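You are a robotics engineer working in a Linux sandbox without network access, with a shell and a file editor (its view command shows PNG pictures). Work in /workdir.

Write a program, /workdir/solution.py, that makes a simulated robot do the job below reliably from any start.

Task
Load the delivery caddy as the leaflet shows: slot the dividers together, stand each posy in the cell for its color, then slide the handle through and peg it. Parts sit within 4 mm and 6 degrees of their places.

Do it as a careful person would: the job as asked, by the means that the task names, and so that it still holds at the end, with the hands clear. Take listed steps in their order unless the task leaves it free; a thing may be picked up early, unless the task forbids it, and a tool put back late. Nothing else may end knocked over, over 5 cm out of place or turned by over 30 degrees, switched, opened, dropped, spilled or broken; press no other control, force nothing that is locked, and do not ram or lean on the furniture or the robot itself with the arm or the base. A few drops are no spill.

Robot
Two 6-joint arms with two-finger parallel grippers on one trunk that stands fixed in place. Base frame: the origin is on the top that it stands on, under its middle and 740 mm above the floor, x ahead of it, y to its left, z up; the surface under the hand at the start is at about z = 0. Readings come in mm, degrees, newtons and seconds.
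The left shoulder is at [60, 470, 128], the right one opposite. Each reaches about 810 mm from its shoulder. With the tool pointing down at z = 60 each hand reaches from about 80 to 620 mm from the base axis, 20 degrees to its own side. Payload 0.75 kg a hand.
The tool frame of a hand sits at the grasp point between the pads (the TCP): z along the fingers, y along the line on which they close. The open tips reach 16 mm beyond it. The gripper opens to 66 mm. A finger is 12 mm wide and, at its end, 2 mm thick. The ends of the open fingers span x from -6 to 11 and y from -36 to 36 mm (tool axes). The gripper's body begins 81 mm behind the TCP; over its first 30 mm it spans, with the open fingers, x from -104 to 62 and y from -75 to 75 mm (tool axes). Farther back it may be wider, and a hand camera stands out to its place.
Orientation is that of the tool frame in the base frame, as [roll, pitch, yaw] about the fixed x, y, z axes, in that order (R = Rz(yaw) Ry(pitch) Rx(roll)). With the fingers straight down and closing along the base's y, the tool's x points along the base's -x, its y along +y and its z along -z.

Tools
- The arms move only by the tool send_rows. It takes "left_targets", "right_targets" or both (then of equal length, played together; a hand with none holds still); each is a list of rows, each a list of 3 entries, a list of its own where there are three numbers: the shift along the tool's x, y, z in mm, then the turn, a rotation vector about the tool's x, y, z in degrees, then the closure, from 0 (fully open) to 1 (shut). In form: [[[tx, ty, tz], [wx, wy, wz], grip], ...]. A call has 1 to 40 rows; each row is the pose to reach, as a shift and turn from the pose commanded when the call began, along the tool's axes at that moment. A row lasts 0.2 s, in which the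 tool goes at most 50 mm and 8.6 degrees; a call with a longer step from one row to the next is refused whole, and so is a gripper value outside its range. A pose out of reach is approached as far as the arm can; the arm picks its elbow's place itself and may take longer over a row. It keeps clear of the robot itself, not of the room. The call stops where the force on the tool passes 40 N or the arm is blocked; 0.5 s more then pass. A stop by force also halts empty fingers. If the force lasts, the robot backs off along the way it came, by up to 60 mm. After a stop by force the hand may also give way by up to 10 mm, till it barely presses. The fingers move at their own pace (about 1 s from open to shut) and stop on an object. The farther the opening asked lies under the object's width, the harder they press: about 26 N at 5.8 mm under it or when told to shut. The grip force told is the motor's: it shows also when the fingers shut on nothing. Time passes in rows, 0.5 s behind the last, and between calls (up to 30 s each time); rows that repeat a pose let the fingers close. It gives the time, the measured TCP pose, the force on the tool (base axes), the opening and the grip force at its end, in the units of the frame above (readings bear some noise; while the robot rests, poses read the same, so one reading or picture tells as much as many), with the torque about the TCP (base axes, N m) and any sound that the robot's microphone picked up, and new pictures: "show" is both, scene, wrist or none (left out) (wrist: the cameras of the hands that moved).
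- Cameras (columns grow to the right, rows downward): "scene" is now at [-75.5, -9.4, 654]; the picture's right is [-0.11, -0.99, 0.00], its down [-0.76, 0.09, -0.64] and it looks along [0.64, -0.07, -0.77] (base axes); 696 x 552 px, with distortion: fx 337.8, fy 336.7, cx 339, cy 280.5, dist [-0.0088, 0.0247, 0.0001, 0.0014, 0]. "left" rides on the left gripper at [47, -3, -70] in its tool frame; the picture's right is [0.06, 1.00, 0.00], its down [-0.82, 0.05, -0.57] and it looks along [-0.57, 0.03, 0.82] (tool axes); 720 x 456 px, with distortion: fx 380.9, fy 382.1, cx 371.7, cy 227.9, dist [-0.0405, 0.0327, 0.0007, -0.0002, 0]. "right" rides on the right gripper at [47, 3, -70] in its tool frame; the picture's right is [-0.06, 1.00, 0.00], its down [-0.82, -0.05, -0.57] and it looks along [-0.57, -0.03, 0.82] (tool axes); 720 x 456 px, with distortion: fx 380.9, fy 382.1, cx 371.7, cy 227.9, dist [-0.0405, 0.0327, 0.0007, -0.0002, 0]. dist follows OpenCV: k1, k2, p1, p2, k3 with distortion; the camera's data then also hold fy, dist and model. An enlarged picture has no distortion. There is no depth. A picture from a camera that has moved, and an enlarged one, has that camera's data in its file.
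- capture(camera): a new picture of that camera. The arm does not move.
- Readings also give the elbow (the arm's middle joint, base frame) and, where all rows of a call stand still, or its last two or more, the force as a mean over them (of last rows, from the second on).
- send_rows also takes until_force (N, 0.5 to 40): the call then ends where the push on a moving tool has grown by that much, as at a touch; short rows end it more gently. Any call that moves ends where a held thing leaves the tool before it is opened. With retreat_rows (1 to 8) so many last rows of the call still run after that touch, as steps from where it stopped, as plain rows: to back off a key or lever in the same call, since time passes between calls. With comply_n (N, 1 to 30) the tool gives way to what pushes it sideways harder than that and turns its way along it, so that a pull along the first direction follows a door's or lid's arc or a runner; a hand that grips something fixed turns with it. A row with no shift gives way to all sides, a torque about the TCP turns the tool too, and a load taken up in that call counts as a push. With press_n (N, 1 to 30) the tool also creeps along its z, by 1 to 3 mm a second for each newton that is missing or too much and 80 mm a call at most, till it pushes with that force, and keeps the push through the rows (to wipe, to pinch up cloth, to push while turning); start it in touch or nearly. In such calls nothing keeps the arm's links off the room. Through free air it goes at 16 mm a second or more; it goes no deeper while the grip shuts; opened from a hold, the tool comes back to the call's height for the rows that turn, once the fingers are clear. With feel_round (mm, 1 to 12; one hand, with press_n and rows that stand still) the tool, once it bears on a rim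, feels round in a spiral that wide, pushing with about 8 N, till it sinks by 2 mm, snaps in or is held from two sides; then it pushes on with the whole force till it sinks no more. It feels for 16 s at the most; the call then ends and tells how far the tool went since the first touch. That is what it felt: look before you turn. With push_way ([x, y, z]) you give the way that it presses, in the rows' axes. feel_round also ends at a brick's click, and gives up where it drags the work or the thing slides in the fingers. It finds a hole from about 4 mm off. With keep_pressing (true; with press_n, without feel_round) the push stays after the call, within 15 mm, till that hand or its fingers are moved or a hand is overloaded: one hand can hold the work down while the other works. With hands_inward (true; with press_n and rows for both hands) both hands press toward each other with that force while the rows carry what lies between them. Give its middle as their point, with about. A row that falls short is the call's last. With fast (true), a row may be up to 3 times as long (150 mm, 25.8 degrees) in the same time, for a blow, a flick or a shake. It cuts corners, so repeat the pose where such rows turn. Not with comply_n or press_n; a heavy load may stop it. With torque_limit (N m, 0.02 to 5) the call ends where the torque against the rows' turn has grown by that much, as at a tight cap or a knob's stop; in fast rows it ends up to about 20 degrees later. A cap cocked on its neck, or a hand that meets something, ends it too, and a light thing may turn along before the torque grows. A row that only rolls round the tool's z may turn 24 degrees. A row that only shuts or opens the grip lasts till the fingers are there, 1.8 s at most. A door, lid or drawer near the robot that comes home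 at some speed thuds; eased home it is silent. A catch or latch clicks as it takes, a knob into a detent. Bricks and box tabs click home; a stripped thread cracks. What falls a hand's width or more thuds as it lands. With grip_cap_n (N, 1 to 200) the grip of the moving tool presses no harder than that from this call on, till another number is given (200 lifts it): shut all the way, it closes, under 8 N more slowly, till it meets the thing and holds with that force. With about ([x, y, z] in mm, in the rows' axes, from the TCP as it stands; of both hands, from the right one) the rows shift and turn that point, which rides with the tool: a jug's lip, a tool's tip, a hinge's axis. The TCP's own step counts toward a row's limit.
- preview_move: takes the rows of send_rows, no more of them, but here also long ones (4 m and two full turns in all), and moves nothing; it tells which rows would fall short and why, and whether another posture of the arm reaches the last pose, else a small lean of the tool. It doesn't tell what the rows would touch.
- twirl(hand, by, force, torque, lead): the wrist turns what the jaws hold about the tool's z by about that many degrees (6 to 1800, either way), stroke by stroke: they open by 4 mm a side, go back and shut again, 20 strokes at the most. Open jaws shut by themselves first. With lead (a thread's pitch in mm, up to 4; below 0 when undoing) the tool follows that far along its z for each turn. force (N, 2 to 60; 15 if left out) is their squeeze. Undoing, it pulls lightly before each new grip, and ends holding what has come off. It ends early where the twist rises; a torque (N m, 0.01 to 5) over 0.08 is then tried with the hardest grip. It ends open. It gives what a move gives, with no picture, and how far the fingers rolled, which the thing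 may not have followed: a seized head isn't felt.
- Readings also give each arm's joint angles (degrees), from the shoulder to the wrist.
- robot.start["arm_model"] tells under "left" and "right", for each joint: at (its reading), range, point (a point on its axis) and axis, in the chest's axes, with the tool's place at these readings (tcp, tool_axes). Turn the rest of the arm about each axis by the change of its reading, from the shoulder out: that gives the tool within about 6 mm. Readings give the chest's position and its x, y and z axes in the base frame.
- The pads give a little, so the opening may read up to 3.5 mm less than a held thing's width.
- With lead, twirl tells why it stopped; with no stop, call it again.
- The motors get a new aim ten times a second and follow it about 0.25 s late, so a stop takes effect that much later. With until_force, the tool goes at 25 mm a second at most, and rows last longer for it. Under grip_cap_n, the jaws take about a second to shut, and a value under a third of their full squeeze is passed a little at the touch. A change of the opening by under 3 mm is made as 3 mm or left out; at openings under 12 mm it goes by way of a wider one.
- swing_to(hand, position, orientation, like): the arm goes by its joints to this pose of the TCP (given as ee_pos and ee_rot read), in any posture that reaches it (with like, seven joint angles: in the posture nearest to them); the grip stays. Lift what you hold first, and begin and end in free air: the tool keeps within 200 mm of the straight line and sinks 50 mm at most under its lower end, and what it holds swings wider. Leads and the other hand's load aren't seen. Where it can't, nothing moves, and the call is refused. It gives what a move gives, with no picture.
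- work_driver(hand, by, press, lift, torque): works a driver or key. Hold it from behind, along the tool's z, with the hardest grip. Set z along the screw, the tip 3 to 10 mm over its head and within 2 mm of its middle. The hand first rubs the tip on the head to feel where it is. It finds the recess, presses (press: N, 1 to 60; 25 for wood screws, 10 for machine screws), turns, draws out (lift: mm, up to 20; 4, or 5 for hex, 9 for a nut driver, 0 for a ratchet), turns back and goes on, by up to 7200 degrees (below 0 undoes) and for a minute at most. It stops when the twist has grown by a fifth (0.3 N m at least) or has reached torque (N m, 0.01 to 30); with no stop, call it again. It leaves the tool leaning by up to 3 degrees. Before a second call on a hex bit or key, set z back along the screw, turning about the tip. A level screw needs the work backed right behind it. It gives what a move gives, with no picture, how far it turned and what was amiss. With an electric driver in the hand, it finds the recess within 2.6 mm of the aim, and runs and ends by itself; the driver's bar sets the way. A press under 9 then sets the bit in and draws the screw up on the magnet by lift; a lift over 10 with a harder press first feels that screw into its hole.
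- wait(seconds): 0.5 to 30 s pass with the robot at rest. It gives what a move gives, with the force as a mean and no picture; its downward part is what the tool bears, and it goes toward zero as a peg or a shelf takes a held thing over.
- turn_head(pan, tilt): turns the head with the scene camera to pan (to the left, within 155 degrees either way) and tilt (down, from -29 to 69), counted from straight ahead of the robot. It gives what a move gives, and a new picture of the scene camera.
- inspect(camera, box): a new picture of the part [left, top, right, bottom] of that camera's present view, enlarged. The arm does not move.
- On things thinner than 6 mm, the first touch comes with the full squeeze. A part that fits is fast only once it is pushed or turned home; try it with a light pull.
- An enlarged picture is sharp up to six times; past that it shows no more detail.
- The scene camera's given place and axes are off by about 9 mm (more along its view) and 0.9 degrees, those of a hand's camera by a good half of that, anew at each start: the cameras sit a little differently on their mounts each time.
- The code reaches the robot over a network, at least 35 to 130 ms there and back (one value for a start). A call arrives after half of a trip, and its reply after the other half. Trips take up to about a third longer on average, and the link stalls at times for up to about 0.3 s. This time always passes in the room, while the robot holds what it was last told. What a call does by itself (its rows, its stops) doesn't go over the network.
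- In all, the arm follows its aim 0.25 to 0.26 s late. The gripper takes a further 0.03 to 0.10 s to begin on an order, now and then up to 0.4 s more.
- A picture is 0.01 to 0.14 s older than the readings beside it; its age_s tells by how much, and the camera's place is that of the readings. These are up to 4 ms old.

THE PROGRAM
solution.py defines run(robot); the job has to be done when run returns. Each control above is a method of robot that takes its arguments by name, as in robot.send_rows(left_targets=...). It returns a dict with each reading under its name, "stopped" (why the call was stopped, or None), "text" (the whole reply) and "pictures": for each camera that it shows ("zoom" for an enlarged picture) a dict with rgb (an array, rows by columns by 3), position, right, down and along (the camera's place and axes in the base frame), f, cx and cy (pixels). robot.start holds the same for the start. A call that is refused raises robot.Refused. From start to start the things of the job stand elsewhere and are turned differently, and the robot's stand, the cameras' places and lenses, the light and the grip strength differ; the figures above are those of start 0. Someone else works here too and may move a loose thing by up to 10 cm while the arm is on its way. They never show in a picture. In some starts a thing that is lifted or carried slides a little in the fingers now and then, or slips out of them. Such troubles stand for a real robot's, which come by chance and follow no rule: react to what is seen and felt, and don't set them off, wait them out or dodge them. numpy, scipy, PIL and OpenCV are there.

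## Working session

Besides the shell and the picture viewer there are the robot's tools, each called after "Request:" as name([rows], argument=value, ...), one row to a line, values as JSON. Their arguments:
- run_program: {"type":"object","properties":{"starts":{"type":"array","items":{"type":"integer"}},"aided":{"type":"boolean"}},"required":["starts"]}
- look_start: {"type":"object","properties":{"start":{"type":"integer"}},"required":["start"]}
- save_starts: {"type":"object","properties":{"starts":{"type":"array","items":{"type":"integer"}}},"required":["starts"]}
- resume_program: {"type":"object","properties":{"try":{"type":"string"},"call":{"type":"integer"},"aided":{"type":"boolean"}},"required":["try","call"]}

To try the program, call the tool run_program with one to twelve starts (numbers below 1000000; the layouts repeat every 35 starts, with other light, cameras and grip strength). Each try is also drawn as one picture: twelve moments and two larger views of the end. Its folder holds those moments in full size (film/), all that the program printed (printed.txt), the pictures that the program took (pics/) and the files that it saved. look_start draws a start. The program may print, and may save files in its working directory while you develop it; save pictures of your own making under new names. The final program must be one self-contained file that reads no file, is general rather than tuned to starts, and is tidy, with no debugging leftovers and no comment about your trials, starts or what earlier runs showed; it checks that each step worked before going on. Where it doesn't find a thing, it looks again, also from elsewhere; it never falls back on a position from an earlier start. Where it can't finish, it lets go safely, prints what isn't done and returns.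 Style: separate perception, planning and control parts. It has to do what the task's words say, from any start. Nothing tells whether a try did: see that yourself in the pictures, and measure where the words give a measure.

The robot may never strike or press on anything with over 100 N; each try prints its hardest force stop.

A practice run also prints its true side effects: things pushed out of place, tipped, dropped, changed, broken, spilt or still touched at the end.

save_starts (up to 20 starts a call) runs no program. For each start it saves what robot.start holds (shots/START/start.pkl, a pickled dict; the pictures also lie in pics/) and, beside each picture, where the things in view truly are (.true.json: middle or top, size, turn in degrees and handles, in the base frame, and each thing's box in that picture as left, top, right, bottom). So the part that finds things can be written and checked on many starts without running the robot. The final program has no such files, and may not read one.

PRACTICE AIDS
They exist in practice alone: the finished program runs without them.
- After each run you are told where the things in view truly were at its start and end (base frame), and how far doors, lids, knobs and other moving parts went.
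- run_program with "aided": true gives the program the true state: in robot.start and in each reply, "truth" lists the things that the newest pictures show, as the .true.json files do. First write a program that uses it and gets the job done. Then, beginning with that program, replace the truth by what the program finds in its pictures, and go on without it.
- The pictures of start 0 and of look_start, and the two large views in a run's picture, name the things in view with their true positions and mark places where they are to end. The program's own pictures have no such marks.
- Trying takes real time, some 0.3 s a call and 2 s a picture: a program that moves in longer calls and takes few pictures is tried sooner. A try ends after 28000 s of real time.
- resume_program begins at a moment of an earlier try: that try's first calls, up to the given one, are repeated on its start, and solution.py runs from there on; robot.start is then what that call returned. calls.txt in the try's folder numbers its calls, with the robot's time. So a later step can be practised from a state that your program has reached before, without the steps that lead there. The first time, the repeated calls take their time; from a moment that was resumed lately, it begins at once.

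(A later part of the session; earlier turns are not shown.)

Request:
run_program(starts=[276,283,302,272,280,291], aided=true)

```text
start 276: the program ran to its end; ended at 1089 s after 452 calls; force stops 0; side effects: none; picture: runs/023_start276/film.png
truly, at the start (base frame, mm): delivery caddy middle [351.0, 44.0, 87.0], turned -90.0 degrees; long divider middle [412.0, 343.0, 28.0], turned 2.0 degrees; short divider middle [338.0, 304.0, 28.0], turned 2.0 degrees; short divider middle [488.0, 309.0, 28.0], turned 2.0 degrees; short divider middle [415.0, 271.0, 28.0], turned 2.0 degrees; table posy middle [583.0, -264.0, 62.0], turned 105.0 degrees; table posy middle [166.0, -163.0, 62.0], turned -91.0 degrees; table posy middle [367.0, -259.0, 62.0], turned -16.0 degrees; table posy middle [137.0, 185.0, 62.0], turned 1.0 degrees; table posy middle [433.0, -178.0, 62.0], turned 110.0 degrees; table posy middle [490.0, -328.0, 62.0], turned 14.0 degrees; table posy middle [165.0, 101.0, 62.0], turned -55.0 degrees; table posy middle [241.0, -340.0, 62.0], turned -178.0 degrees; handle bar middle [234.0, -66.0, 9.0], turned -89.0 degrees; handle peg middle [366.0, 404.0, 8.0], turned -96.0 degrees; handle peg middle [481.0, 202.0, 8.0], turned 152.0 degrees
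truly, at the end (base frame, mm): delivery caddy middle [350.0, 44.0, 87.0], turned -90.0 degrees; long divider middle [350.0, 44.0, 32.0], turned -90.0 degrees; short divider middle [350.0, -19.0, 32.0], turned 0.0 degrees; short divider middle [495.0, 311.0, 28.0], turned 2.0 degrees; short divider middle [351.0, 44.0, 32.0], turned 0.0 degrees; table posy middle [583.0, -264.0, 62.0], turned 105.0 degrees; table posy middle [166.0, -163.0, 62.0], turned -91.0 degrees; table posy middle [367.0, -259.0, 62.0], turned -16.0 degrees; table posy middle [137.0, 185.0, 62.0], turned 1.0 degrees; table posy middle [433.0, -178.0, 62.0], turned 110.0 degrees; table posy middle [490.0, -328.0, 62.0], turned 14.0 degrees; table posy middle [165.0, 101.0, 62.0], turned -55.0 degrees; table posy middle [241.0, -340.0, 62.0], turned -178.0 degrees; handle bar middle [234.0, -66.0, 9.0], turned -89.0 degrees; handle peg middle [366.0, 404.0, 8.0], turned -96.0 degrees; handle peg middle [481.0, 202.0, 8.0], turned 152.0 degrees
7 setbacks; Not done: the left short divider, the yellow posy of the back row, the pink posy of the back row, th done 450 246 1155 (0.94, 1047)

start 283: the program ran to its end; ended at 880 s after 351 calls; force stops 0; side effects: none; picture: runs/023_start283/film.png
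truly, at the start (base frame, mm): delivery caddy middle [345.0, 80.0, 87.0], turned -90.0 degrees; long divider middle [452.0, 409.0, 28.0], turned -3.0 degrees; short divider middle [376.0, 377.0, 28.0], turned -3.0 degrees; short divider middle [525.0, 369.0, 28.0], turned -3.0 degrees; short divider middle [449.0, 337.0, 28.0], turned -3.0 degrees; table posy middle [171.0, -189.0, 62.0], turned 8.0 degrees; table posy middle [294.0, -133.0, 62.0], turned 82.0 degrees; table posy middle [366.0, -121.0, 62.0], turned 88.0 degrees; table posy middle [513.0, -193.0, 62.0], turned 79.0 degrees; table posy middle [657.0, -240.0, 62.0], turned 109.0 degrees; table posy middle [473.0, -73.0, 62.0], turned 171.0 degrees; table posy middle [469.0, 115.0, 62.0], turned -175.0 degrees; table posy middle [400.0, -252.0, 62.0], turned 84.0 degrees; handle bar middle [126.0, 103.0, 9.0], turned 70.0 degrees; handle peg middle [338.0, 247.0, 8.0], turned -24.0 degrees; handle peg middle [417.0, 260.0, 8.0], turned 84.0 degrees
truly, at the end (base frame, mm): delivery caddy middle [345.0, 80.0, 87.0], turned -90.0 degrees; long divider middle [450.0, 411.0, 28.0], turned -3.0 degrees; short divider middle [376.0, 377.0, 28.0], turned -3.0 degrees; short divider middle [525.0, 370.0, 28.0], turned -3.0 degrees; short divider middle [449.0, 337.0, 28.0], turned -3.0 degrees; table posy middle [171.0, -189.0, 62.0], turned 8.0 degrees; table posy middle [294.0, -133.0, 62.0], turned 82.0 degrees; table posy middle [366.0, -121.0, 62.0], turned 88.0 degrees; table posy middle [513.0, -193.0, 62.0], turned 79.0 degrees; table posy middle [657.0, -240.0, 62.0], turned 109.0 degrees; table posy middle [473.0, -73.0, 62.0], turned 171.0 degrees; table posy middle [469.0, 115.0, 62.0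], turned -175.0 degrees; table posy middle [400.0, -252.0, 62.0], turned 84.0 degrees; handle bar middle [126.0, 103.0, 9.0], turned 70.0 degrees; handle peg middle [338.0, 247.0, 8.0], turned -24.0 degrees; short candle cup middle [235.0, -554.0, 20.0], turned -90.0 degrees
7 setbacks; Not done: the long divider, the right short divider, the middle short divider, the left short divide done 349 207 979 (0.94, 1042)

start 302: the program ran to its end; ended at 917 s after 364 calls; force stops 0; side effects: none; picture: runs/023_start302/film.png
truly, at the start (base frame, mm): delivery caddy middle [327.0, 20.0, 87.0], turned -92.0 degrees; long divider middle [408.0, 364.0, 28.0], turned 11.0 degrees; short divider middle [342.0, 314.0, 28.0], turned 11.0 degrees; short divider middle [489.0, 344.0, 28.0], turned 11.0 degrees; short divider middle [422.0, 294.0, 28.0], turned 11.0 degrees; table posy middle [531.0, -346.0, 62.0], turned 166.0 degrees; table posy middle [300.0, -231.0, 62.0], turned -98.0 degrees; table posy middle [570.0, -242.0, 62.0], turned 37.0 degrees; table posy middle [213.0, -189.0, 62.0], turned -97.0 degrees; table posy middle [143.0, -95.0, 62.0], turned -172.0 degrees; table posy middle [470.0, 33.0, 62.0], turned -167.0 degrees; table posy middle [394.0, -192.0, 62.0], turned 67.0 degrees; table posy middle [354.0, -338.0, 62.0], turned -114.0 degrees; handle bar middle [214.0, 24.0, 9.0], turned -87.0 degrees; handle peg middle [255.0, 217.0, 8.0], turned 2.0 degrees; handle peg middle [457.0, 200.0, 8.0], turned 124.0 degrees
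truly, at the end (base frame, mm): delivery caddy middle [327.0, 20.0, 87.0], turned -92.0 degrees; long divider middle [405.0, 366.0, 28.0], turned 11.0 degrees; short divider middle [342.0, 315.0, 28.0], turned 11.0 degrees; short divider middle [489.0, 344.0, 28.0], turned 11.0 degrees; short divider middle [422.0, 294.0, 28.0], turned 11.0 degrees; table posy middle [531.0, -346.0, 62.0], turned 166.0 degrees; table posy middle [300.0, -231.0, 62.0], turned -98.0 degrees; table posy middle [570.0, -242.0, 62.0], turned 37.0 degrees; table posy middle [213.0, -189.0, 62.0], turned -97.0 degrees; table posy middle [143.0, -95.0, 62.0], turned -172.0 degrees; table posy middle [470.0, 33.0, 62.0], turned -167.0 degrees; table posy middle [394.0, -192.0, 62.0], turned 67.0 degrees; table posy middle [354.0, -338.0, 62.0], turned -114.0 degrees; handle bar middle [214.0, 24.0, 9.0], turned -87.0 degrees; handle peg middle [255.0, 217.0, 8.0], turned 2.0 degrees; handle peg middle [457.0, 200.0, 8.0], turned 124.0 degrees
7 setbacks; Not done: the long divider, the right short divider, the middle short divider, the left short divide done 362 207 919 (0.97, 1083)

start 272: the program ran to its end; ended at 857 s after 354 calls; force stops 0; side effects: none; picture: runs/023_start272/film.png
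truly, at the start (base frame, mm): delivery caddy middle [345.0, 30.0, 87.0], turned -90.0 degrees; long divider middle [422.0, 355.0, 28.0], turned 0.0 degrees; short divider middle [347.0, 318.0, 28.0], turned 0.0 degrees; short divider middle [497.0, 319.0, 28.0], turned 0.0 degrees; short divider middle [422.0, 283.0, 28.0], turned 0.0 degrees; table posy middle [395.0, -199.0, 62.0], turned -70.0 degrees; table posy middle [290.0, -272.0, 62.0], turned 0.0 degrees; table posy middle [527.0, -421.0, 62.0], turned -177.0 degrees; table posy middle [127.0, -76.0, 62.0], turned 167.0 degrees; table posy middle [291.0, -186.0, 62.0], turned -26.0 degrees; table posy middle [178.0, -187.0, 62.0], turned 74.0 degrees; table posy middle [468.0, -108.0, 62.0], turned 153.0 degrees; table posy middle [191.0, -295.0, 62.0], turned 134.0 degrees; handle bar middle [235.0, 51.0, 9.0], turned -87.0 degrees; handle peg middle [296.0, 203.0, 8.0], turned -117.0 degrees; handle peg middle [150.0, 63.0, 8.0], turned 35.0 degrees
truly, at the end (base frame, mm): delivery caddy middle [345.0, 30.0, 87.0], turned -90.0 degrees; long divider middle [425.0, 353.0, 28.0], turned 1.0 degrees; short divider middle [347.0, 318.0, 28.0], turned 1.0 degrees; short divider middle [497.0, 319.0, 28.0], turned 1.0 degrees; short divider middle [422.0, 283.0, 28.0], turned 1.0 degrees; table posy middle [395.0, -199.0, 62.0], turned -70.0 degrees; table posy middle [290.0, -272.0, 62.0], turned 0.0 degrees; table posy middle [527.0, -421.0, 62.0], turned -177.0 degrees; table posy middle [127.0, -76.0, 62.0], turned 167.0 degrees; table posy middle [291.0, -186.0, 62.0], turned -26.0 degrees; table posy middle [178.0, -187.0, 62.0], turned 74.0 degrees; table posy middle [468.0, -108.0, 62.0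], turned 153.0 degrees; table posy middle [191.0, -295.0, 62.0], turned 134.0 degrees; handle bar middle [235.0, 51.0, 9.0], turned -87.0 degrees; handle peg middle [296.0, 203.0, 8.0], turned -117.0 degrees; handle peg middle [150.0, 63.0, 8.0], turned 35.0 degrees
7 setbacks; Not done: the long divider, the right short divider, the middle short divider, the left short divide done 352 207 871 (0.96, 1068)

start 280: the program ran to its end; ended at 1031 s after 459 calls; force stops 0; side effects: none; picture: runs/023_start280/film.png
truly, at the start (base frame, mm): delivery caddy middle [317.0, 45.0, 87.0], turned -90.0 degrees; long divider middle [400.0, 331.0, 28.0], turned 0.0 degrees; short divider middle [325.0, 295.0, 28.0], turned 0.0 degrees; short divider middle [475.0, 295.0, 28.0], turned 0.0 degrees; short divider middle [400.0, 259.0, 28.0], turned 0.0 degrees; table posy middle [411.0, -278.0, 62.0], turned -80.0 degrees; table posy middle [241.0, -205.0, 62.0], turned 4.0 degrees; table posy middle [553.0, -358.0, 62.0], turned -85.0 degrees; table posy middle [103.0, -316.0, 62.0], turned -115.0 degrees; table posy middle [132.0, -151.0, 62.0], turned 69.0 degrees; table posy middle [310.0, -325.0, 62.0], turned 14.0 degrees; table posy middle [358.0, -179.0, 62.0], turned -118.0 degrees; table posy middle [223.0, -335.0, 62.0], turned -60.0 degrees; handle bar middle [200.0, 26.0, 9.0], turned -88.0 degrees; handle peg middle [263.0, 382.0, 8.0], turned 175.0 degrees; handle peg middle [457.0, 159.0, 8.0], turned 30.0 degrees
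truly, at the end (base frame, mm): delivery caddy middle [316.0, 45.0, 87.0], turned -90.0 degrees; long divider middle [316.0, 45.0, 32.0], turned -90.0 degrees; short divider middle [316.0, -19.0, 32.0], turned 0.0 degrees; short divider middle [475.0, 296.0, 28.0], turned 0.0 degrees; short divider middle [317.0, 45.0, 32.0], turned -1.0 degrees; table posy middle [411.0, -278.0, 62.0], turned -80.0 degrees; table posy middle [241.0, -205.0, 62.0], turned 4.0 degrees; table posy middle [553.0, -358.0, 62.0], turned -85.0 degrees; table posy middle [103.0, -316.0, 62.0], turned -115.0 degrees; table posy middle [132.0, -151.0, 62.0], turned 69.0 degrees; table posy middle [310.0, -325.0, 62.0], turned 14.0 degrees; table posy middle [358.0, -179.0, 62.0], turned -118.0 degrees; table posy middle [223.0, -335.0, 62.0], turned -60.0 degrees; handle bar middle [200.0, 26.0, 9.0], turned -88.0 degrees; handle peg middle [263.0, 382.0, 8.0], turned 175.0 degrees; handle peg middle [457.0, 159.0, 8.0], turned 30.0 degrees
7 setbacks; Not done: the left short divider, the yellow posy of the back row, the pink posy of the back row, th done 457 246 1042 (0.95, 875)

start 291: the program ran to its end; ended at 1154 s after 509 calls; force stops 0; side effects: none; picture: runs/023_start291/film.png
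truly, at the start (base frame, mm): delivery caddy middle [323.0, 158.0, 87.0], turned -81.0 degrees; long divider middle [442.0, 441.0, 28.0], turned 4.0 degrees; short divider middle [370.0, 400.0, 28.0], turned 4.0 degrees; short divider middle [519.0, 411.0, 28.0], turned 4.0 degrees; short divider middle [447.0, 369.0, 28.0], turned 4.0 degrees; table posy middle [300.0, -245.0, 62.0], turned 75.0 degrees; table posy middle [395.0, -31.0, 62.0], turned 174.0 degrees; table posy middle [426.0, -208.0, 62.0], turned -87.0 degrees; table posy middle [330.0, -163.0, 62.0], turned 154.0 degrees; table posy middle [254.0, -42.0, 62.0], turned 22.0 degrees; table posy middle [94.0, 1.0, 62.0], turned 15.0 degrees; table posy middle [598.0, -158.0, 62.0], turned -83.0 degrees; table posy middle [142.0, -109.0, 62.0], turned -95.0 degrees; handle bar middle [461.0, 51.0, 9.0], turned -95.0 degrees; handle peg middle [218.0, 518.0, 8.0], turned -106.0 degrees; handle peg middle [115.0, 150.0, 8.0], turned -172.0 degrees
truly, at the end (base frame, mm): delivery caddy middle [323.0, 158.0, 87.0], turned -81.0 degrees; long divider middle [323.0, 159.0, 32.0], turned -81.0 degrees; short divider middle [370.0, 404.0, 28.0], turned 4.0 degrees; short divider middle [323.0, 159.0, 32.0], turned 9.0 degrees; short divider middle [333.0, 96.0, 32.0], turned 9.0 degrees; table posy middle [300.0, -245.0, 62.0], turned 75.0 degrees; table posy middle [395.0, -31.0, 62.0], turned 174.0 degrees; table posy middle [426.0, -208.0, 62.0], turned -87.0 degrees; table posy middle [330.0, -163.0, 62.0], turned 154.0 degrees; table posy middle [254.0, -42.0, 62.0], turned 22.0 degrees; table posy middle [94.0, 1.0, 62.0], turned 15.0 degrees; table posy middle [598.0, -158.0, 62.0], turned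 -83.0 degrees; table posy middle [142.0, -109.0, 62.0], turned -95.0 degrees; handle bar middle [461.0, 51.0, 9.0], turned -95.0 degrees; handle peg middle [218.0, 518.0, 8.0], turned -106.0 degrees; handle peg middle [115.0, 150.0, 8.0], turned -172.0 degrees
8 setbacks; Not done: the left short divider, the yellow posy of the back row, the pink posy of the back row, th done 507 276 1132 (0.9, 647)
```

```bash
cd /workdir/dev; wc -l src/*.py; cat src/f_scene.py
```

```text
   208 src/a_geometry.py
   127 src/b_kit.py
   138 src/c_robot.py
   215 src/d_vision.py
    47 src/e_calib.py
    67 src/f_detect.py
   130 src/f_find.py
   182 src/f_scene.py
   394 src/g_plan.py
   250 src/h_control.py
   313 src/i_job.py
  2071 total


# ======================================================================================
# Perception: keeping the picture of the scene up to date
# ======================================================================================
class Astray(Setback):
    """A thing is not where it was last seen."""


class Scene:
    """What is known about the things on the table."""

    def __init__(self, rig):
        self.rig, self.caddy, self.clutter, self.surveyed = rig, Thing("caddy"), Clutter(), False
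        rack, self.peg_block, self.bar = Thing("rack"), Thing("peg block"), Thing("bar")
        self.kit = [self.caddy, rack, self.peg_block, self.bar, Thing("peg"), Thing("peg")]
        self.kit += [Thing("posy", colour=colour) for colour in BACK_ROW + FRONT_ROW]
        self.kit += [Thing(kind, carrier=rack, seat=seat) for kind, seat in PACKING]

    @property
    def things(self):
        return [t for t in self.kit if t.pose is not None]

    def lost(self):
        return [t for t in self.kit if t.pose is None]

    def others(self, thing):
        return [t for t in self.things if t is not thing]

    def riders(self, carrier):
        return [t for t in self.kit if t.carrier is carrier]

    def on_table(self):
        return [t for t in self.things if t.carrier is None and t not in self.rig.held()]

    def spare(self, step):
        return [t for t in self.things if (t.kind, t.colour) == (step.kind, step.colour) and t.carrier is not self.caddy]

    def threaded_bar(self):
        """The bar's pose in the caddy's frame if it runs through a post's eye."""
        if self.bar.pose is not None and self.caddy.pose is not None:
            pose = inv(self.caddy.pose) @ self.bar.pose
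            if (np.abs(pose - HANDLE.seat)[:3, 3] < (BAR_HALF + POST_OUTER, 20, 20)).all():
                return pose
        return None

    def move(self, thing, pose):
        """Notes a new pose, or None for an unknown one, for the thing and all that sits in it."""
        thing.pose = pose
        for rider in self.riders(thing):
            rider.pose = None if pose is None else pose @ rider.seat

    def loaded_shape(self, thing):
        parts = [(np.eye(4), thing.shape)] + [(rider.seat, rider.shape) for rider in self.riders(thing)]
        if len(parts) == 1:
            return thing.shape
        return Shape(np.vstack([apply(seat, shape.edges) for seat, shape in parts]),
                     [apply(seat, piece) for seat, shape in parts for piece in shape.pieces], thing.shape.blocks, spacing=4.0)

    def level(self, view):
        """Corrects the scene camera's mount so that the caddy stands flat on the table."""
        guesses = Search(view).guesses("caddy", None, np.eye(4), [], 6)
        fit = max((locate([view], self.caddy.shape, pose, (9, 9, 9, 1, 1, 3)) for pose in guesses),
                  key=lambda f: f.merit, default=Fit(None))
        if fit.good():
            close = self.rig.look("scene", apply(fit.pose, self.caddy.shape.corners))
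            fit = locate([close], self.caddy.shape, fit.pose, (6, 6, 6, 1, 1, 1))
        if not fit.good(0.75):
            raise Astray("the caddy is not in sight")
        self.move(self.caddy, flat_pose(*fit.pose[:2, 3], heading(fit.pose[:, 0])))
        self.rig.scene_mount = inv(view.told) @ self.caddy.pose @ inv(fit.pose) @ view.pose
        self.rig.place_view("scene", view)

    def update(self, views, anew=False):
        """Forgets the things whose colours (or anew, whose edges) are missing from the views, and
        looks in them for all that have no known place."""
        searches = [Search(view) for view in views]
        for thing in self.on_table():
            seen = [search.colour_match(thing, self.others(thing)) for search in searches if search.resolves(thing.pose)]
            matches = [match for share, match in seen if share > (0.3 if self.riders(thing) else 0.7)]
            if matches and max(matches) < 0.25:
                self.move(thing, None)
            elif matches and anew:
                fit = locate(views, thing.shape, thing.pose, LOOKS[thing.kind].spread, self.others(thing))
                self.move(thing, fit.pose if fit.merit > LOOKS[thing.kind].quality else None)
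        for kind in 2 * list(LOOKS):        # what is found in the first round explains what it hides
            lost = [t for t in self.lost() if t.kind == kind and t.carrier is None]
            colours, rests = dict.fromkeys(t.colour for t in lost), LOOKS[kind].rests[:1 + self.surveyed]
            rated = [pair for search in searches if lost
                     for pair in search.finds(kind, self.loaded_shape(lost[0]), colours, rests, self.things)]
            for _, found in sorted(rated, key=lambda pair: -pair[0]):
                thing = next((t for t in lost if t.colour == found.colour and t.pose is None), None)
                if thing and not any(overlap(found, other) for other in self.things):
                    self.move(thing, found.pose)

    def survey(self):
        """Takes in the whole table; the arms have to be out of the way."""
        view = self.rig.panorama()
        if not self.surveyed:
            self.level(view)
        self.update([view], anew=self.surveyed)
        self.clutter.carve(view, self.things)
        self.surveyed = True

    def glance(self):
        """Checks by their colours that the things in sight are still in their places."""
        search = Search(self.rig.look("scene"))
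        for thing in self.on_table():
            share, match = search.colour_match(thing, self.others(thing))
            if share > 0.7 and match < 0.15:
                raise Astray(f"the {thing} has been moved")

    def forget(self, thing):
        self.move(thing.carrier or thing, None)

    def find(self, views, thing, spread, pivot=None, tries=((1, 0), (3, 0)), quality=0.56):
        """Fits the thing near where it should be, and if that fails, farther around. Each try
        widens the spread by a factor, and swings the thing by an angle about the pivot's y."""
        fits = []
        for factor, swing in tries:
            pose = pivot @ turn(swing * Y) @ inv(pivot) @ thing.pose if swing else thing.pose
            fits.append(locate(views, thing.shape, pose, np.multiply(spread, factor), self.others(thing), pivot))
            if fits[-1].good(quality + 0.15, max(30, fits[0].count)):
                break
        fits = [fit for fit in fits if fit.good(quality, max(30, fits[0].count))]
        if fits:
            self.move(thing, max(fits, key=lambda fit: fit.merit).pose)
        return bool(fits)

    def check_before_grasp(self, arm, thing):
        """Measures a thing anew; the camera of the hand that is about to take it has the last word."""
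        views = [self.rig.look(arm.hand, thing.corners), self.rig.look("scene", thing.corners, 60)]
        spin = 5 if isinstance(thing.shape, TurnedShape) else 1
        if not self.find(views, thing, (3, 3, 1, 0.3, 0.3, spin)):
            self.forget(thing)
            raise Astray(f"the {thing} is not where it was expected")
        self.find(views[:1], thing, (1, 1, 1, 0.2, 0.2, spin / 3), tries=[(1, 0)])

    def check_caddy(self, view=None):
        """Measures the caddy anew, and tells how far it has moved."""
        before = self.caddy.corners
        if not self.find([view or self.rig.look("scene", before)], self.caddy, (2.5, 2.5, 0, 0, 0, 0.8), quality=0.62):
            self.forget(self.caddy)
            raise Astray("the caddy has been moved")
        return norm(self.caddy.corners - before, axis=1).max()

    def caddy_views(self, things):
        """Pictures of the caddy and the things. The caddy is found anew, and each camera set by it."""
        corners = np.vstack([t.corners for t in [self.caddy] + things])
        views = [self.rig.look(camera, corners) for camera in ("scene",) + HANDS]
        self.check_caddy(views[0])
        for view in views[1:]:
            fit = camera_from_caddy(view, self.caddy, (1, 1, 1, 0.3, 0.3, 0.3), self.others(self.caddy))
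            if fit.good(0.6, 80):
                view.pose = fit.pose
        return views

    def check_in_hand(self, arm):
        """Measures anew how the thing sits in the fingers, against the caddy."""
        views = self.caddy_views([arm.held])
        tries = [(1, 0), (3, 0), (6, 0)] + [(3, side * swing) for swing in (18, 36, 56) for side in (1, -1)]
        if not self.find(views, arm.held, (2, 1.5, 2, 1.5, 3, 1), arm.pose @ shift(PAD_X, 0, 9), tries):
            raise Astray(f"the {arm.held} is not made out in the fingers")
        arm.hold = inv(arm.pose) @ arm.held.pose

    def check_seat(self, views, thing, step):
        """Measures a thing that was let go in the caddy, and tells whether it sits in its place."""
        if not self.find(views, thing, (1.5, 1.5, 1.5, 1, 1, 1)):
            thing.carrier = thing.pose = None
            return False
        thing.seat = inv(self.caddy.pose) @ thing.pose
        off = inv(step.seat) @ thing.seat
        middle = (thing.shape.low + thing.shape.high) / 2
        axes = [2] if isinstance(thing.shape, TurnedShape) else [0, 2]
        seated = norm(apply(off, middle) - middle) < 3.5 and np.abs(off[axes, axes]).min() > np.cos(np.radians(5))
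        thing.carrier = self.caddy if seated else None
        return seated


def overlap(thing, other):
    inner = np.vstack([points for _, weight, points in LOOKS[thing.kind].marks if weight > 0])
    return other.shape.distance(apply(inv(other.pose) @ thing.pose, inner)).min() < 0
```

```bash
cd /workdir/dev; cat src/i_job.py
```

```text
# ======================================================================================
# The job
# ======================================================================================
class Jammed(Setback):
    """A thing does not go on into its seat."""


class Job:
    """Works through the steps, checking each, and looks again when one goes wrong."""

    SETBACKS = 7                # borne in one step before giving up
    SIGHTINGS = 7               # of the caddy, to calibrate an arm

    def __init__(self, robot):
        self.rig = Rig(robot)
        self.arms = list(self.rig.arms.values())
        self.scene = Scene(self.rig)
        self.planner = Planner(self.rig, self.scene)
        self.placed = {}        # the thing of each step that is done, by the step's name
        self.block_shifted = False

    # Getting about and looking round

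    def travel(self, arm, goal):
        if norm(arm.q - goal) < 2 and norm(arm.pose[:3, 3] - arm.model.tool(goal)[:3, 3]) < 6:
            return
        if not arm.in_step:
            arm.resynchronise()
        arm.travel(self.planner.route(arm, goal))

    def stand_by(self, arm, busy=()):
        """Takes the arm to its own side, from where its camera watches the caddy."""
        self.travel(arm, self.planner.lookout(arm, busy))

    def park(self):
        for arm in sorted(self.arms, key=lambda a: -a.model.side * a.pose[1, 3]):
            above = arm.model.joints(np.array([shift(z * Z) @ arm.pose for z in (120, 80, 40)]))
            for q in above[np.isfinite(strain(above)) & (arm.pose[2, 3] < 170)][:1]:
                self.travel(arm, q)
            self.travel(arm, arm.model.joints(arm.model.parked))

    def first_look(self):
        self.park()
        for pan, tilt in ((0, 56), (0, 48), (20, 56), (-20, 56)):
            self.rig.aim_head(pan, tilt)
            with suppress(Astray):
                return self.scene.survey()
        raise Astray("the caddy is not in sight")

    def look_for(self, wanted):
        """Looks at the whole table, then from near by with the hands' cameras, till the test is met."""
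        self.park()
        self.scene.survey()
        if wanted():
            return
        for arm, q in self.planner.searching_postures():
            other = self.rig.other(arm)
            self.travel(other, other.model.joints(other.model.parked))
            self.travel(arm, q)
            self.scene.update([self.rig.look(arm.hand)])
            if wanted():
                return
        raise Astray("a part is nowhere to be seen")

    def calibrate(self, arm):
        """Looks at the caddy from the postures that tell most about the arm's errors."""
        calibration, caddy = Calibration(arm.model), self.scene.caddy
        postures = self.planner.viewpoints(arm, caddy.position + 50 * Z, (240, 400))
        for _ in range(min(2 * self.SIGHTINGS, len(postures))):
            doubts = calibration.doubt(postures)
            best = np.argmax(np.log1p((doubts / calibration.MODEL_NOISE) ** 2).sum(1) - norm(postures - arm.q, axis=1) / 400)
            self.travel(arm, postures[best])
            arm.rest()
            view = self.rig.look(arm.hand)
            spread = np.clip(1.5 * doubts[best], (2, 2, 2, 0.6, 0.6, 0.6), (14, 14, 14, 3.5, 3.5, 3.5))
            fit = camera_from_caddy(view, caddy, spread, self.scene.others(caddy))
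            if fit.good(0.7, 250):
                calibration.add(view, fit)
            if len(calibration.sightings) == self.SIGHTINGS:
                break
            postures = np.delete(postures, best, axis=0)
        self.stand_by(arm)
        if self.scene.check_caddy() > 1.5:
            raise Astray("the caddy has been moved")
        if len(calibration.sightings) < self.SIGHTINGS or np.median(norm(calibration.misfits(), axis=1)) > 4:
            raise Astray(f"the {arm.hand} hand's camera does not find the caddy")

    # Handling a thing

    def grasp(self, thing, arm, grip, width):
        arm.open_on_the_way(open_for(width))
        arm.standoff = standoff(thing, grip)
        self.travel(arm, arm.model.joints(thing.pose @ grip @ shift(-arm.standoff * Z)))
        self.scene.check_before_grasp(arm, thing)
        self.scene.glance()
        arm.glide(thing.pose @ grip @ shift((22 - arm.standoff) * Z))
        try:
            arm.settle(thing.pose @ grip, 1.2, [(PAD_X, 0, 9)], tries=5)
            arm.set_opening(0, grip_cap_n=GRIPS[thing.kind].force)
            if not max(1.2, width - 4.5) < arm.opening < width + 6:
                self.scene.forget(thing)
                raise Astray(f"the fingers missed the {thing}")
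        except Setback:
            self.release(arm)
            raise
        hold = inv(arm.pose) @ thing.pose
        arm.held, arm.hold = thing, shift(-apply(hold @ grip, (PAD_X, 0, 9))[1] * Y) @ hold

    def pick(self, thing, arm, grip, width):
        self.grasp(thing, arm, grip, width)
        arm.taken_from, thing.carrier = thing.pose, None
        arm.glide(self.planner.lift(thing) @ arm.pose)

    def release(self, arm):
        arm.held = None
        arm.set_opening(max(open_for(arm.opening + 1) * (arm.closure == 1), arm.opening))
        arm.glide(arm.pose @ shift(-arm.standoff * Z))

    def lay(self, arm, pose):
        self.travel(arm, arm.model.joints(shift(35 * Z) @ pose @ inv(arm.hold)))
        self.scene.check_in_hand(arm)
        arm.glide(shift(8 * Z) @ pose @ inv(arm.hold))
        arm.glide(shift(-0.5 * Z) @ pose @ inv(arm.hold), step=4, learn=False)
        self.release(arm)

    def hand_over(self, arm, pose, pick):
        self.travel(arm, arm.model.joints(pose @ inv(arm.hold)))
        self.scene.check_in_hand(arm)
        self.grasp(arm.held, *pick)
        pick.arm.taken_from = arm.taken_from
        self.release(arm)

    def aim(self, arm, stage):
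        return self.scene.caddy.pose @ stage.pose @ inv(arm.hold)

    def advance(self, arm, stage, way):
        """Takes the held thing to a stage of its way in, and makes sure that it has got there."""
        def lag():
            return (self.aim(arm, stage) - arm.pose)[:3, 3] @ way

        caddy_before = self.scene.caddy.position
        arm.glide(self.aim(arm, stage), step=8, learn=bool(stage.tolerance))
        for radius in (2.0, 3.5):
            if lag() > 4.5:
                arm.wiggle(self.aim(arm, stage), way, radius)
        if stage.look and lag() <= 4.5:
            self.scene.check_in_hand(arm)
            if norm(self.scene.caddy.position - caddy_before) > 9 or lag() > 8:
                raise Jammed(f"the {arm.held} pushes against the caddy")
            if not stage.tolerance:
                arm.glide(self.aim(arm, stage), learn=False)
        elif lag() > 4.5:
            raise Jammed(f"the {arm.held} does not go in")
        if stage.tolerance:
            arm.settle(self.aim(arm, stage), stage.tolerance, apply(arm.hold, arm.held.shape.corners), tries=7)

    def insert(self, step, arm, stages):
        thing, planned = arm.held, self.aim(arm, stages[0])
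        self.travel(arm, arm.model.joints(planned))
        self.scene.check_in_hand(arm)
        if norm(twist_of(inv(planned) @ self.aim(arm, stages[0]))) > 8:
            return      # it has slid in the fingers, so the way in is planned anew
        arm.glide(self.aim(arm, stages[0]))
        way = self.scene.caddy.pose[:3, :3] @ unit((stages[-1].pose - stages[0].pose)[:3, 3])
        passed = []
        try:
            for stage in stages[1:]:
                passed.append(arm.pose)
                self.advance(arm, stage, way)
        except Setback:
            if arm.held:
                for pose in passed[::-1]:
                    arm.glide(pose, learn=False)
                raise
            # It has slipped out on its way in: the bar stays where it is, the others drop into their seats.
            thing.pose = (arm.pose if step is HANDLE else self.aim(arm, stages[-1])) @ arm.hold
        self.release(arm)
        thing.carrier, thing.seat, self.placed[step.name] = self.scene.caddy, stages[-1].pose, thing
        self.review([other for other in STEPS if other is step or (step.kind == "peg" and other is HANDLE)])

    # The steps

    def review(self, steps):
        """Measures the things of these steps; a step whose thing is out of place is undone."""
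        steps = [step for step in steps if step.name in self.placed]
        views = self.scene.caddy_views([self.placed[step.name] for step in steps])
        amiss = [step.name for step in steps if not self.scene.check_seat(views, self.placed[step.name], step)]
        self.placed = {name: thing for name, thing in self.placed.items() if name not in amiss}
        if amiss:
            raise Setback(f"{amiss[0]} is not in its place")

    def make_move(self, step, things, directly=True):
        """Makes the best next move that brings one of the things nearer to the step's seat."""
        ways = ways_in(step, self.scene.threaded_bar())
        plans = [(*self.planner.next_move(thing, ways, directly), thing) for thing in things]
        _, move, thing = min(plans, key=lambda plan: plan[0])
        if move is None:
            self.put_back()
            raise Setback(f"no way was found to bring the {thing} to its place")
        self.carry_out(step, thing, move)

    def carry_out(self, step, thing, move):
        self.stand_by(self.rig.other(move.arm), self.planner.busy_parts(thing, move))
        if isinstance(move, Pick):
            self.pick(thing, *move)
        elif isinstance(move, Lay):
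            self.lay(*move)
        elif isinstance(move, HandOver):
            self.hand_over(*move)
        else:
            self.insert(step, *move)

    def spare(self, step, how_many=1):
        """The things that could serve for the step, looked for if need be."""
        def enough():
            return self.scene.caddy.pose is not None and len(self.scene.spare(step)) >= how_many

        if not enough():
            self.look_for(enough)
        return self.scene.spare(step)

    def make_room(self):
        """Shifts the peg block, once at most, if it keeps the fingers from a peg."""
        block = self.scene.peg_block
        for peg in self.scene.spare(STEPS[-1]):
            if block.pose is not None and not self.block_shifted and not self.rig.held():
                for move in self.planner.room_for(peg, block):
                    self.block_shifted = isinstance(move, Lay)
                    self.carry_out(None, block, move)

    def free_pegs(self):
        """Lays aside pegs that the handle's ends would put out of the hands' reach."""
        pegs = self.spare(STEPS[-1], sum(step.kind == "peg" for step in self.undone()))
        ends = apply(self.scene.caddy.pose, [BAR_HALF * X, -BAR_HALF * X])
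        for peg in sorted(pegs, key=lambda peg: peg not in self.rig.held()):
            if not self.rig.held() and norm(ends - peg.position, axis=1).min() < 100:
                self.make_move(STEPS[-1], [peg], directly=False)
            if peg in self.rig.held():
                self.make_move(STEPS[-1], [peg], directly=False)

    def place(self, step):
        if self.scene.peg_block in self.rig.held():
            self.put_back()
        if step.kind in ("bar", "peg"):
            self.make_room()
        if step is HANDLE:
            self.free_pegs()
        for _ in range(10):
            self.make_move(step, self.rig.held() or self.spare(step))
            if step.name in self.placed:
                return
        raise Setback(f"{step.name} gets no nearer to its place")

    def put_back(self):
        for arm in self.arms:
            if arm.held is self.scene.bar and self.scene.threaded_bar() is not None:
                self.release(arm)
            elif arm.held:
                self.lay(arm, arm.taken_from)

    def recover(self, thoroughly):
        """Frees a hand that has lost its thing, and brings the picture of the scene up to date."""
        for arm in self.arms:
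            if arm.closure == 1 and not arm.held:
                self.release(arm)
        self.scene.update([self.rig.look(hand) for hand in HANDS] + [self.rig.panorama()])
        if thoroughly or self.scene.lost():
            self.look_for(lambda: self.scene.caddy.pose is not None)

    def persist(self, action, *arguments):
        """Tries the action till it works, looking round after each setback."""
        for attempt in range(self.SETBACKS):
            try:
                if attempt:
                    self.recover(thoroughly=attempt % 2 == 0)
                return action(*arguments)
            except Setback as setback:
                print(f"Setback: {setback}.")
        raise Setback("too many setbacks")

    def undone(self):
        return [step for step in STEPS if step.name not in self.placed]

    def next_step(self):
        """Does the first step that is not done, and after the last of a kind checks all of that kind."""
        for step in self.undone()[:1]:
            self.place(step)
            if step.kind in ("posy", "peg") and all(other.kind != step.kind for other in self.undone()):
                for arm in self.arms:
                    self.stand_by(arm)
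                self.review([other for other in STEPS if other.kind == step.kind])

    def work(self):
        self.first_look()
        for arm in self.arms:
            self.persist(self.calibrate, arm)
        for _ in range(2 * len(STEPS)):
            self.persist(self.next_step)


def run(robot):
    job = Job(robot)
    try:
        job.work()
    except Setback as setback:
        print(f"Giving up: {setback}.")
        with suppress(Setback):
            job.put_back()
    with suppress(Setback):
        job.park()
    print("Not done: " + ", ".join(step.name for step in job.undone()) if job.undone() else "The caddy is loaded.")
```

```bash
cd /workdir/dev; cat src/f_find.py; cat inj2.py
```

```text
# ======================================================================================
# Perception: finding the parts of the kit by their colours and their edges
# ======================================================================================
TINTS = {"teal": (-0.35, -0.24), "wood": (0.15, 0.18), "card": (0.06, 0.11), "red": (0.64, -0.02),
         "white": (-0.085, -0.095), "pink": (0.52, -0.38), "purple": (0.15, -0.67), "yellow": (0.2, 0.98)}

Looks = namedtuple("Looks", "marks rests yaws spread quality")


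def lattice(xs, ys, zs):
    return np.array(list(itertools.product(xs, ys, zs)), float)


def divider_looks(half):
    return Looks([("card", 1, lattice(np.linspace(8 - half, half - 8, 8), [0], (6, 22, 38)))],
                 [shift(0, 22, 2) @ turn(90 * X)], range(0, 360, 6), (5, 5, 1, 1, 1, 3), 0.68)


# Marks are (colour, weight, points); None stands for the thing's own colour, and points with a
# negative weight lie outside it. Rests are the ways it can lie on the table, the usual one first.
LOOKS = {
    "caddy": Looks([("teal", 1, np.vstack([lattice(range(-120, 121, 30), (-66, 66), (8, 50)), lattice((-131, 131), [0], (60, 100, 130))])),
                    ("teal", -0.5, np.vstack([lattice(range(-120, 121, 40), [-82], [0]), lattice(range(-80, 81, 40), [82], [RIM])]))],
                   [np.eye(4)], range(-180, 0, 4), (6, 6, 0, 0, 0, 3), 0.6),
    "rack": Looks([("wood", 1, lattice(range(-128, 129, 32), (-44, -18, 18, 44), [12])),
                   ("wood", -0.5, np.vstack([lattice(range(-120, 121, 40), (-62, 62), [0]), lattice((-150, 150), (-40, 0, 40), [0])]))],
                  [np.eye(4)], range(0, 360, 4), (7, 7, 1, 0.2, 0.2, 2.5), 0.66),
    "posy": Looks([("white", 0.5, np.vstack([circle(19, 6, 6), circle(17, 36, 6)])), (None, 0.5, circle(11, 107, 8)),
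                   ("white", -0.25, circle(38, 10, 12)), (None, -0.25, circle(32, 118, 12))],
                  [np.eye(4), shift(-40, 0, 26) @ turn(90 * Y)], range(0, 360, 10), (4, 4, 1, 0.3, 0.3, 5), 0.68),
    "bar": Looks([("wood", 1, lattice(range(-160, 161, 16), [0], [0])),
                  ("wood", -0.7, np.vstack([lattice(range(-150, 151, 50), (-28, 28), [0]), lattice((-186, 186), [0], [0])]))],
                 [shift(9 * Z), shift(9 * Z) @ turn(90 * X)], range(0, 180, 2), (6, 6, 1, 0.2, 0.2, 1.5), 0.8),
    "peg block": Looks([("card", 1, lattice(range(-38, 39, 19), (-11, 11), (8, 30))),
                        ("card", -0.6, np.vstack([lattice((-30, 0, 30), (-30, 30), (0, 34)), lattice((-58, 58), [0], (0, 34))]))],
                       [np.eye(4)], range(0, 180, 10), (4, 4, 1, 0.2, 0.2, 5), 0.72),
    "peg": Looks([("red", 1, np.vstack([circle(4.5, 4, 4), circle(4.5, 16, 4), lattice([0], [0], (-4, -10, -16, -21))])),
                  ("red", -0.5, np.vstack([circle(9, -14, 4), lattice([0], [0], (29, -33))]))],
                 [shift(8 * Z) @ turn(90 * Y), shift(20 * Z) @ turn(180 * Y)], range(0, 360, 12), (2.5, 2.5, 1, 1, 1, 7), 0.56),
    "long divider": divider_looks(125), "short divider": divider_looks(61),
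}


class Search:
    """Looks for things that rest on the table, in a wide view of it."""

    STEP, PAD = 3.0, 66
    GRID = np.stack(np.meshgrid(np.arange(-90, 760, STEP), np.arange(-620, 720, STEP), [0], indexing="ij"), -1)[:, :, 0]

    def __init__(self, view):
        self.view, self.likeness = view, {}
        tint, light = (image[..., 1:] for image in tints(view))
        for name, usual in TINTS.items():       # a thing may catch any part of the table's local light
            off = tint - np.float32(usual)
            missed = np.clip(-(off * light).sum(2) / ((light ** 2).sum(2) + 1e-6), 0, 1)[..., None]
            self.likeness[name] = np.exp(-(norm(off + missed * light, axis=2) / (0.35 * norm(usual) + 0.025)) ** 4)

    def colour_match(self, thing, others):
        """The share of the thing that is in sight, and how well the worst of its colours shows there."""
        shares, matches = [], []
        for colour, weight, points in LOOKS[thing.kind].marks:
            if weight > 0:
                points = apply(thing.pose, points)
                shown = self.view.shows(points, others)
                likeness = self.view.at(self.likeness[colour or thing.colour], self.view.project(points[shown]))
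                shares.append(shown.mean())
                matches.append(likeness.sum() / (len(likeness) + 0.5))
        return min(shares), min(matches)

    def outline_match(self, shape, rest, places):
        """How well the picture's edges follow a round shape that stands at each of the places."""
        eye = apply(inv(rest), (450, 0, 600))
        points, tangents = shape.edges_from(eye)
        facing = np.flatnonzero(~shape.hides(points, eye))[::3]
        poses = rotations(2, heading((self.view.eye - places).T)) @ rest
        pixels, ahead = (self.view.project(apply(poses, p[facing]) + places[:, None]) for p in (points, points + tangents))
        return self.view.edge_support(pixels, (ahead - pixels)[..., ::-1] * [-1, 1], 5.0).mean(1)

    def guesses(self, kind, colour, rest, known, how_many):
        """The resting poses that match best in colour, in what the known things leave unexplained."""
        looks, view, hidden, layers = LOOKS[kind], self.view, self.view.blind.copy(), {}
        hidden[[0, -1]] = hidden[:, [0, -1]] = 1
        for thing in known:
            for piece in thing.shape.pieces:
                view.cover(apply(thing.pose, piece), 1, hidden)

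        def layer(name, level):
            if (name, level) not in layers:
                seen = view.at(np.where(hidden, 0.3, self.likeness[name]), view.project(self.GRID + level * Z))
                layers[name, level] = np.pad(seen.astype(np.float32), self.PAD)
            return layers[name, level]

        round_here = isinstance(SHAPES[kind], TurnedShape) and abs(rest[2, 2]) > 0.9
        yaws = [0] if round_here else looks.yaws
        scores = np.zeros((len(yaws), *self.GRID.shape[:2]), np.float32)
        for score, yaw in zip(scores, yaws):
            for name, weight, points in looks.marks:
                for i, j, k in np.rint(apply(flat_pose(0, 0, yaw) @ rest, points) / self.STEP).astype(int):
                    seen = layer(name or colour, k * self.STEP)[self.PAD + i:, self.PAD + j:]
                    score += weight / len(points) * seen[:score.shape[0], :score.shape[1]]
        if round_here:
            hopeful = scores[0] > 0.3
            scores[0, hopeful] += 1.5 * (self.outline_match(SHAPES[kind], rest, self.GRID[hopeful]) - 0.3)
        for _ in range(how_many):
            n, i, j = np.unravel_index(scores.argmax(), scores.shape)
            if scores[n, i, j] < 0.38:
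                return
            yield shift(self.GRID[i, j]) @ flat_pose(0, 0, yaws[n]) @ rest
            alike = np.cos(np.radians(np.subtract(yaws, yaws[n]))) > 0.7
            scores[alike, max(0, i - 5):i + 6, max(0, j - 5):j + 6] = 0

    def sharpness(self, pose):
        """Pixels to the millimetre on a thing there."""
        return self.view.focal[0] / self.view.depth(pose[:3, 3])

    def resolves(self, pose):
        return self.sharpness(pose) > 0.74

    def finds(self, kind, shape, colours, rests, known):
        """Things of the kind that rest in one of these ways and are not known yet, each with a rating."""
        looks = LOOKS[kind]
        for colour, (rank, rest) in itertools.product(colours, enumerate(rests)):
            for pose in filter(self.resolves, self.guesses(kind, colour, rest, known, 24 if colour == "white" else 10)):
                fit = locate([self.view], shape, pose, looks.spread, known)
                thing = Thing(kind, fit.pose, colour)
                match = self.colour_match(thing, known)[1]
                if fit.merit > looks.quality and fit.share > 0.4 and match > 0.35:
                    yield fit.merit + 0.2 * match - 0.07 * rank + 0.15 * np.log(self.sharpness(pose)), thing
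import random as _rnd
_I={'n':0,'at':{_rnd.choice([1,2,3,4]),_rnd.choice(range(5,13)),_rnd.choice([15,16,17])}}
_pick=Job.pick
def pick(self,thing,arm,*a):
    _pick(self,thing,arm,*a); _I['n']+=1
    if _I['n'] in _I['at']:
        print('!! INJECT drop',thing)
        for c in (1-(arm.opening+8)/66,1): self.rig.robot.send_rows(**{arm.hand+'_targets':[[[0,0,0],[0,0,0],c]]*2})
        arm.rest()
Job.pick=pick
```

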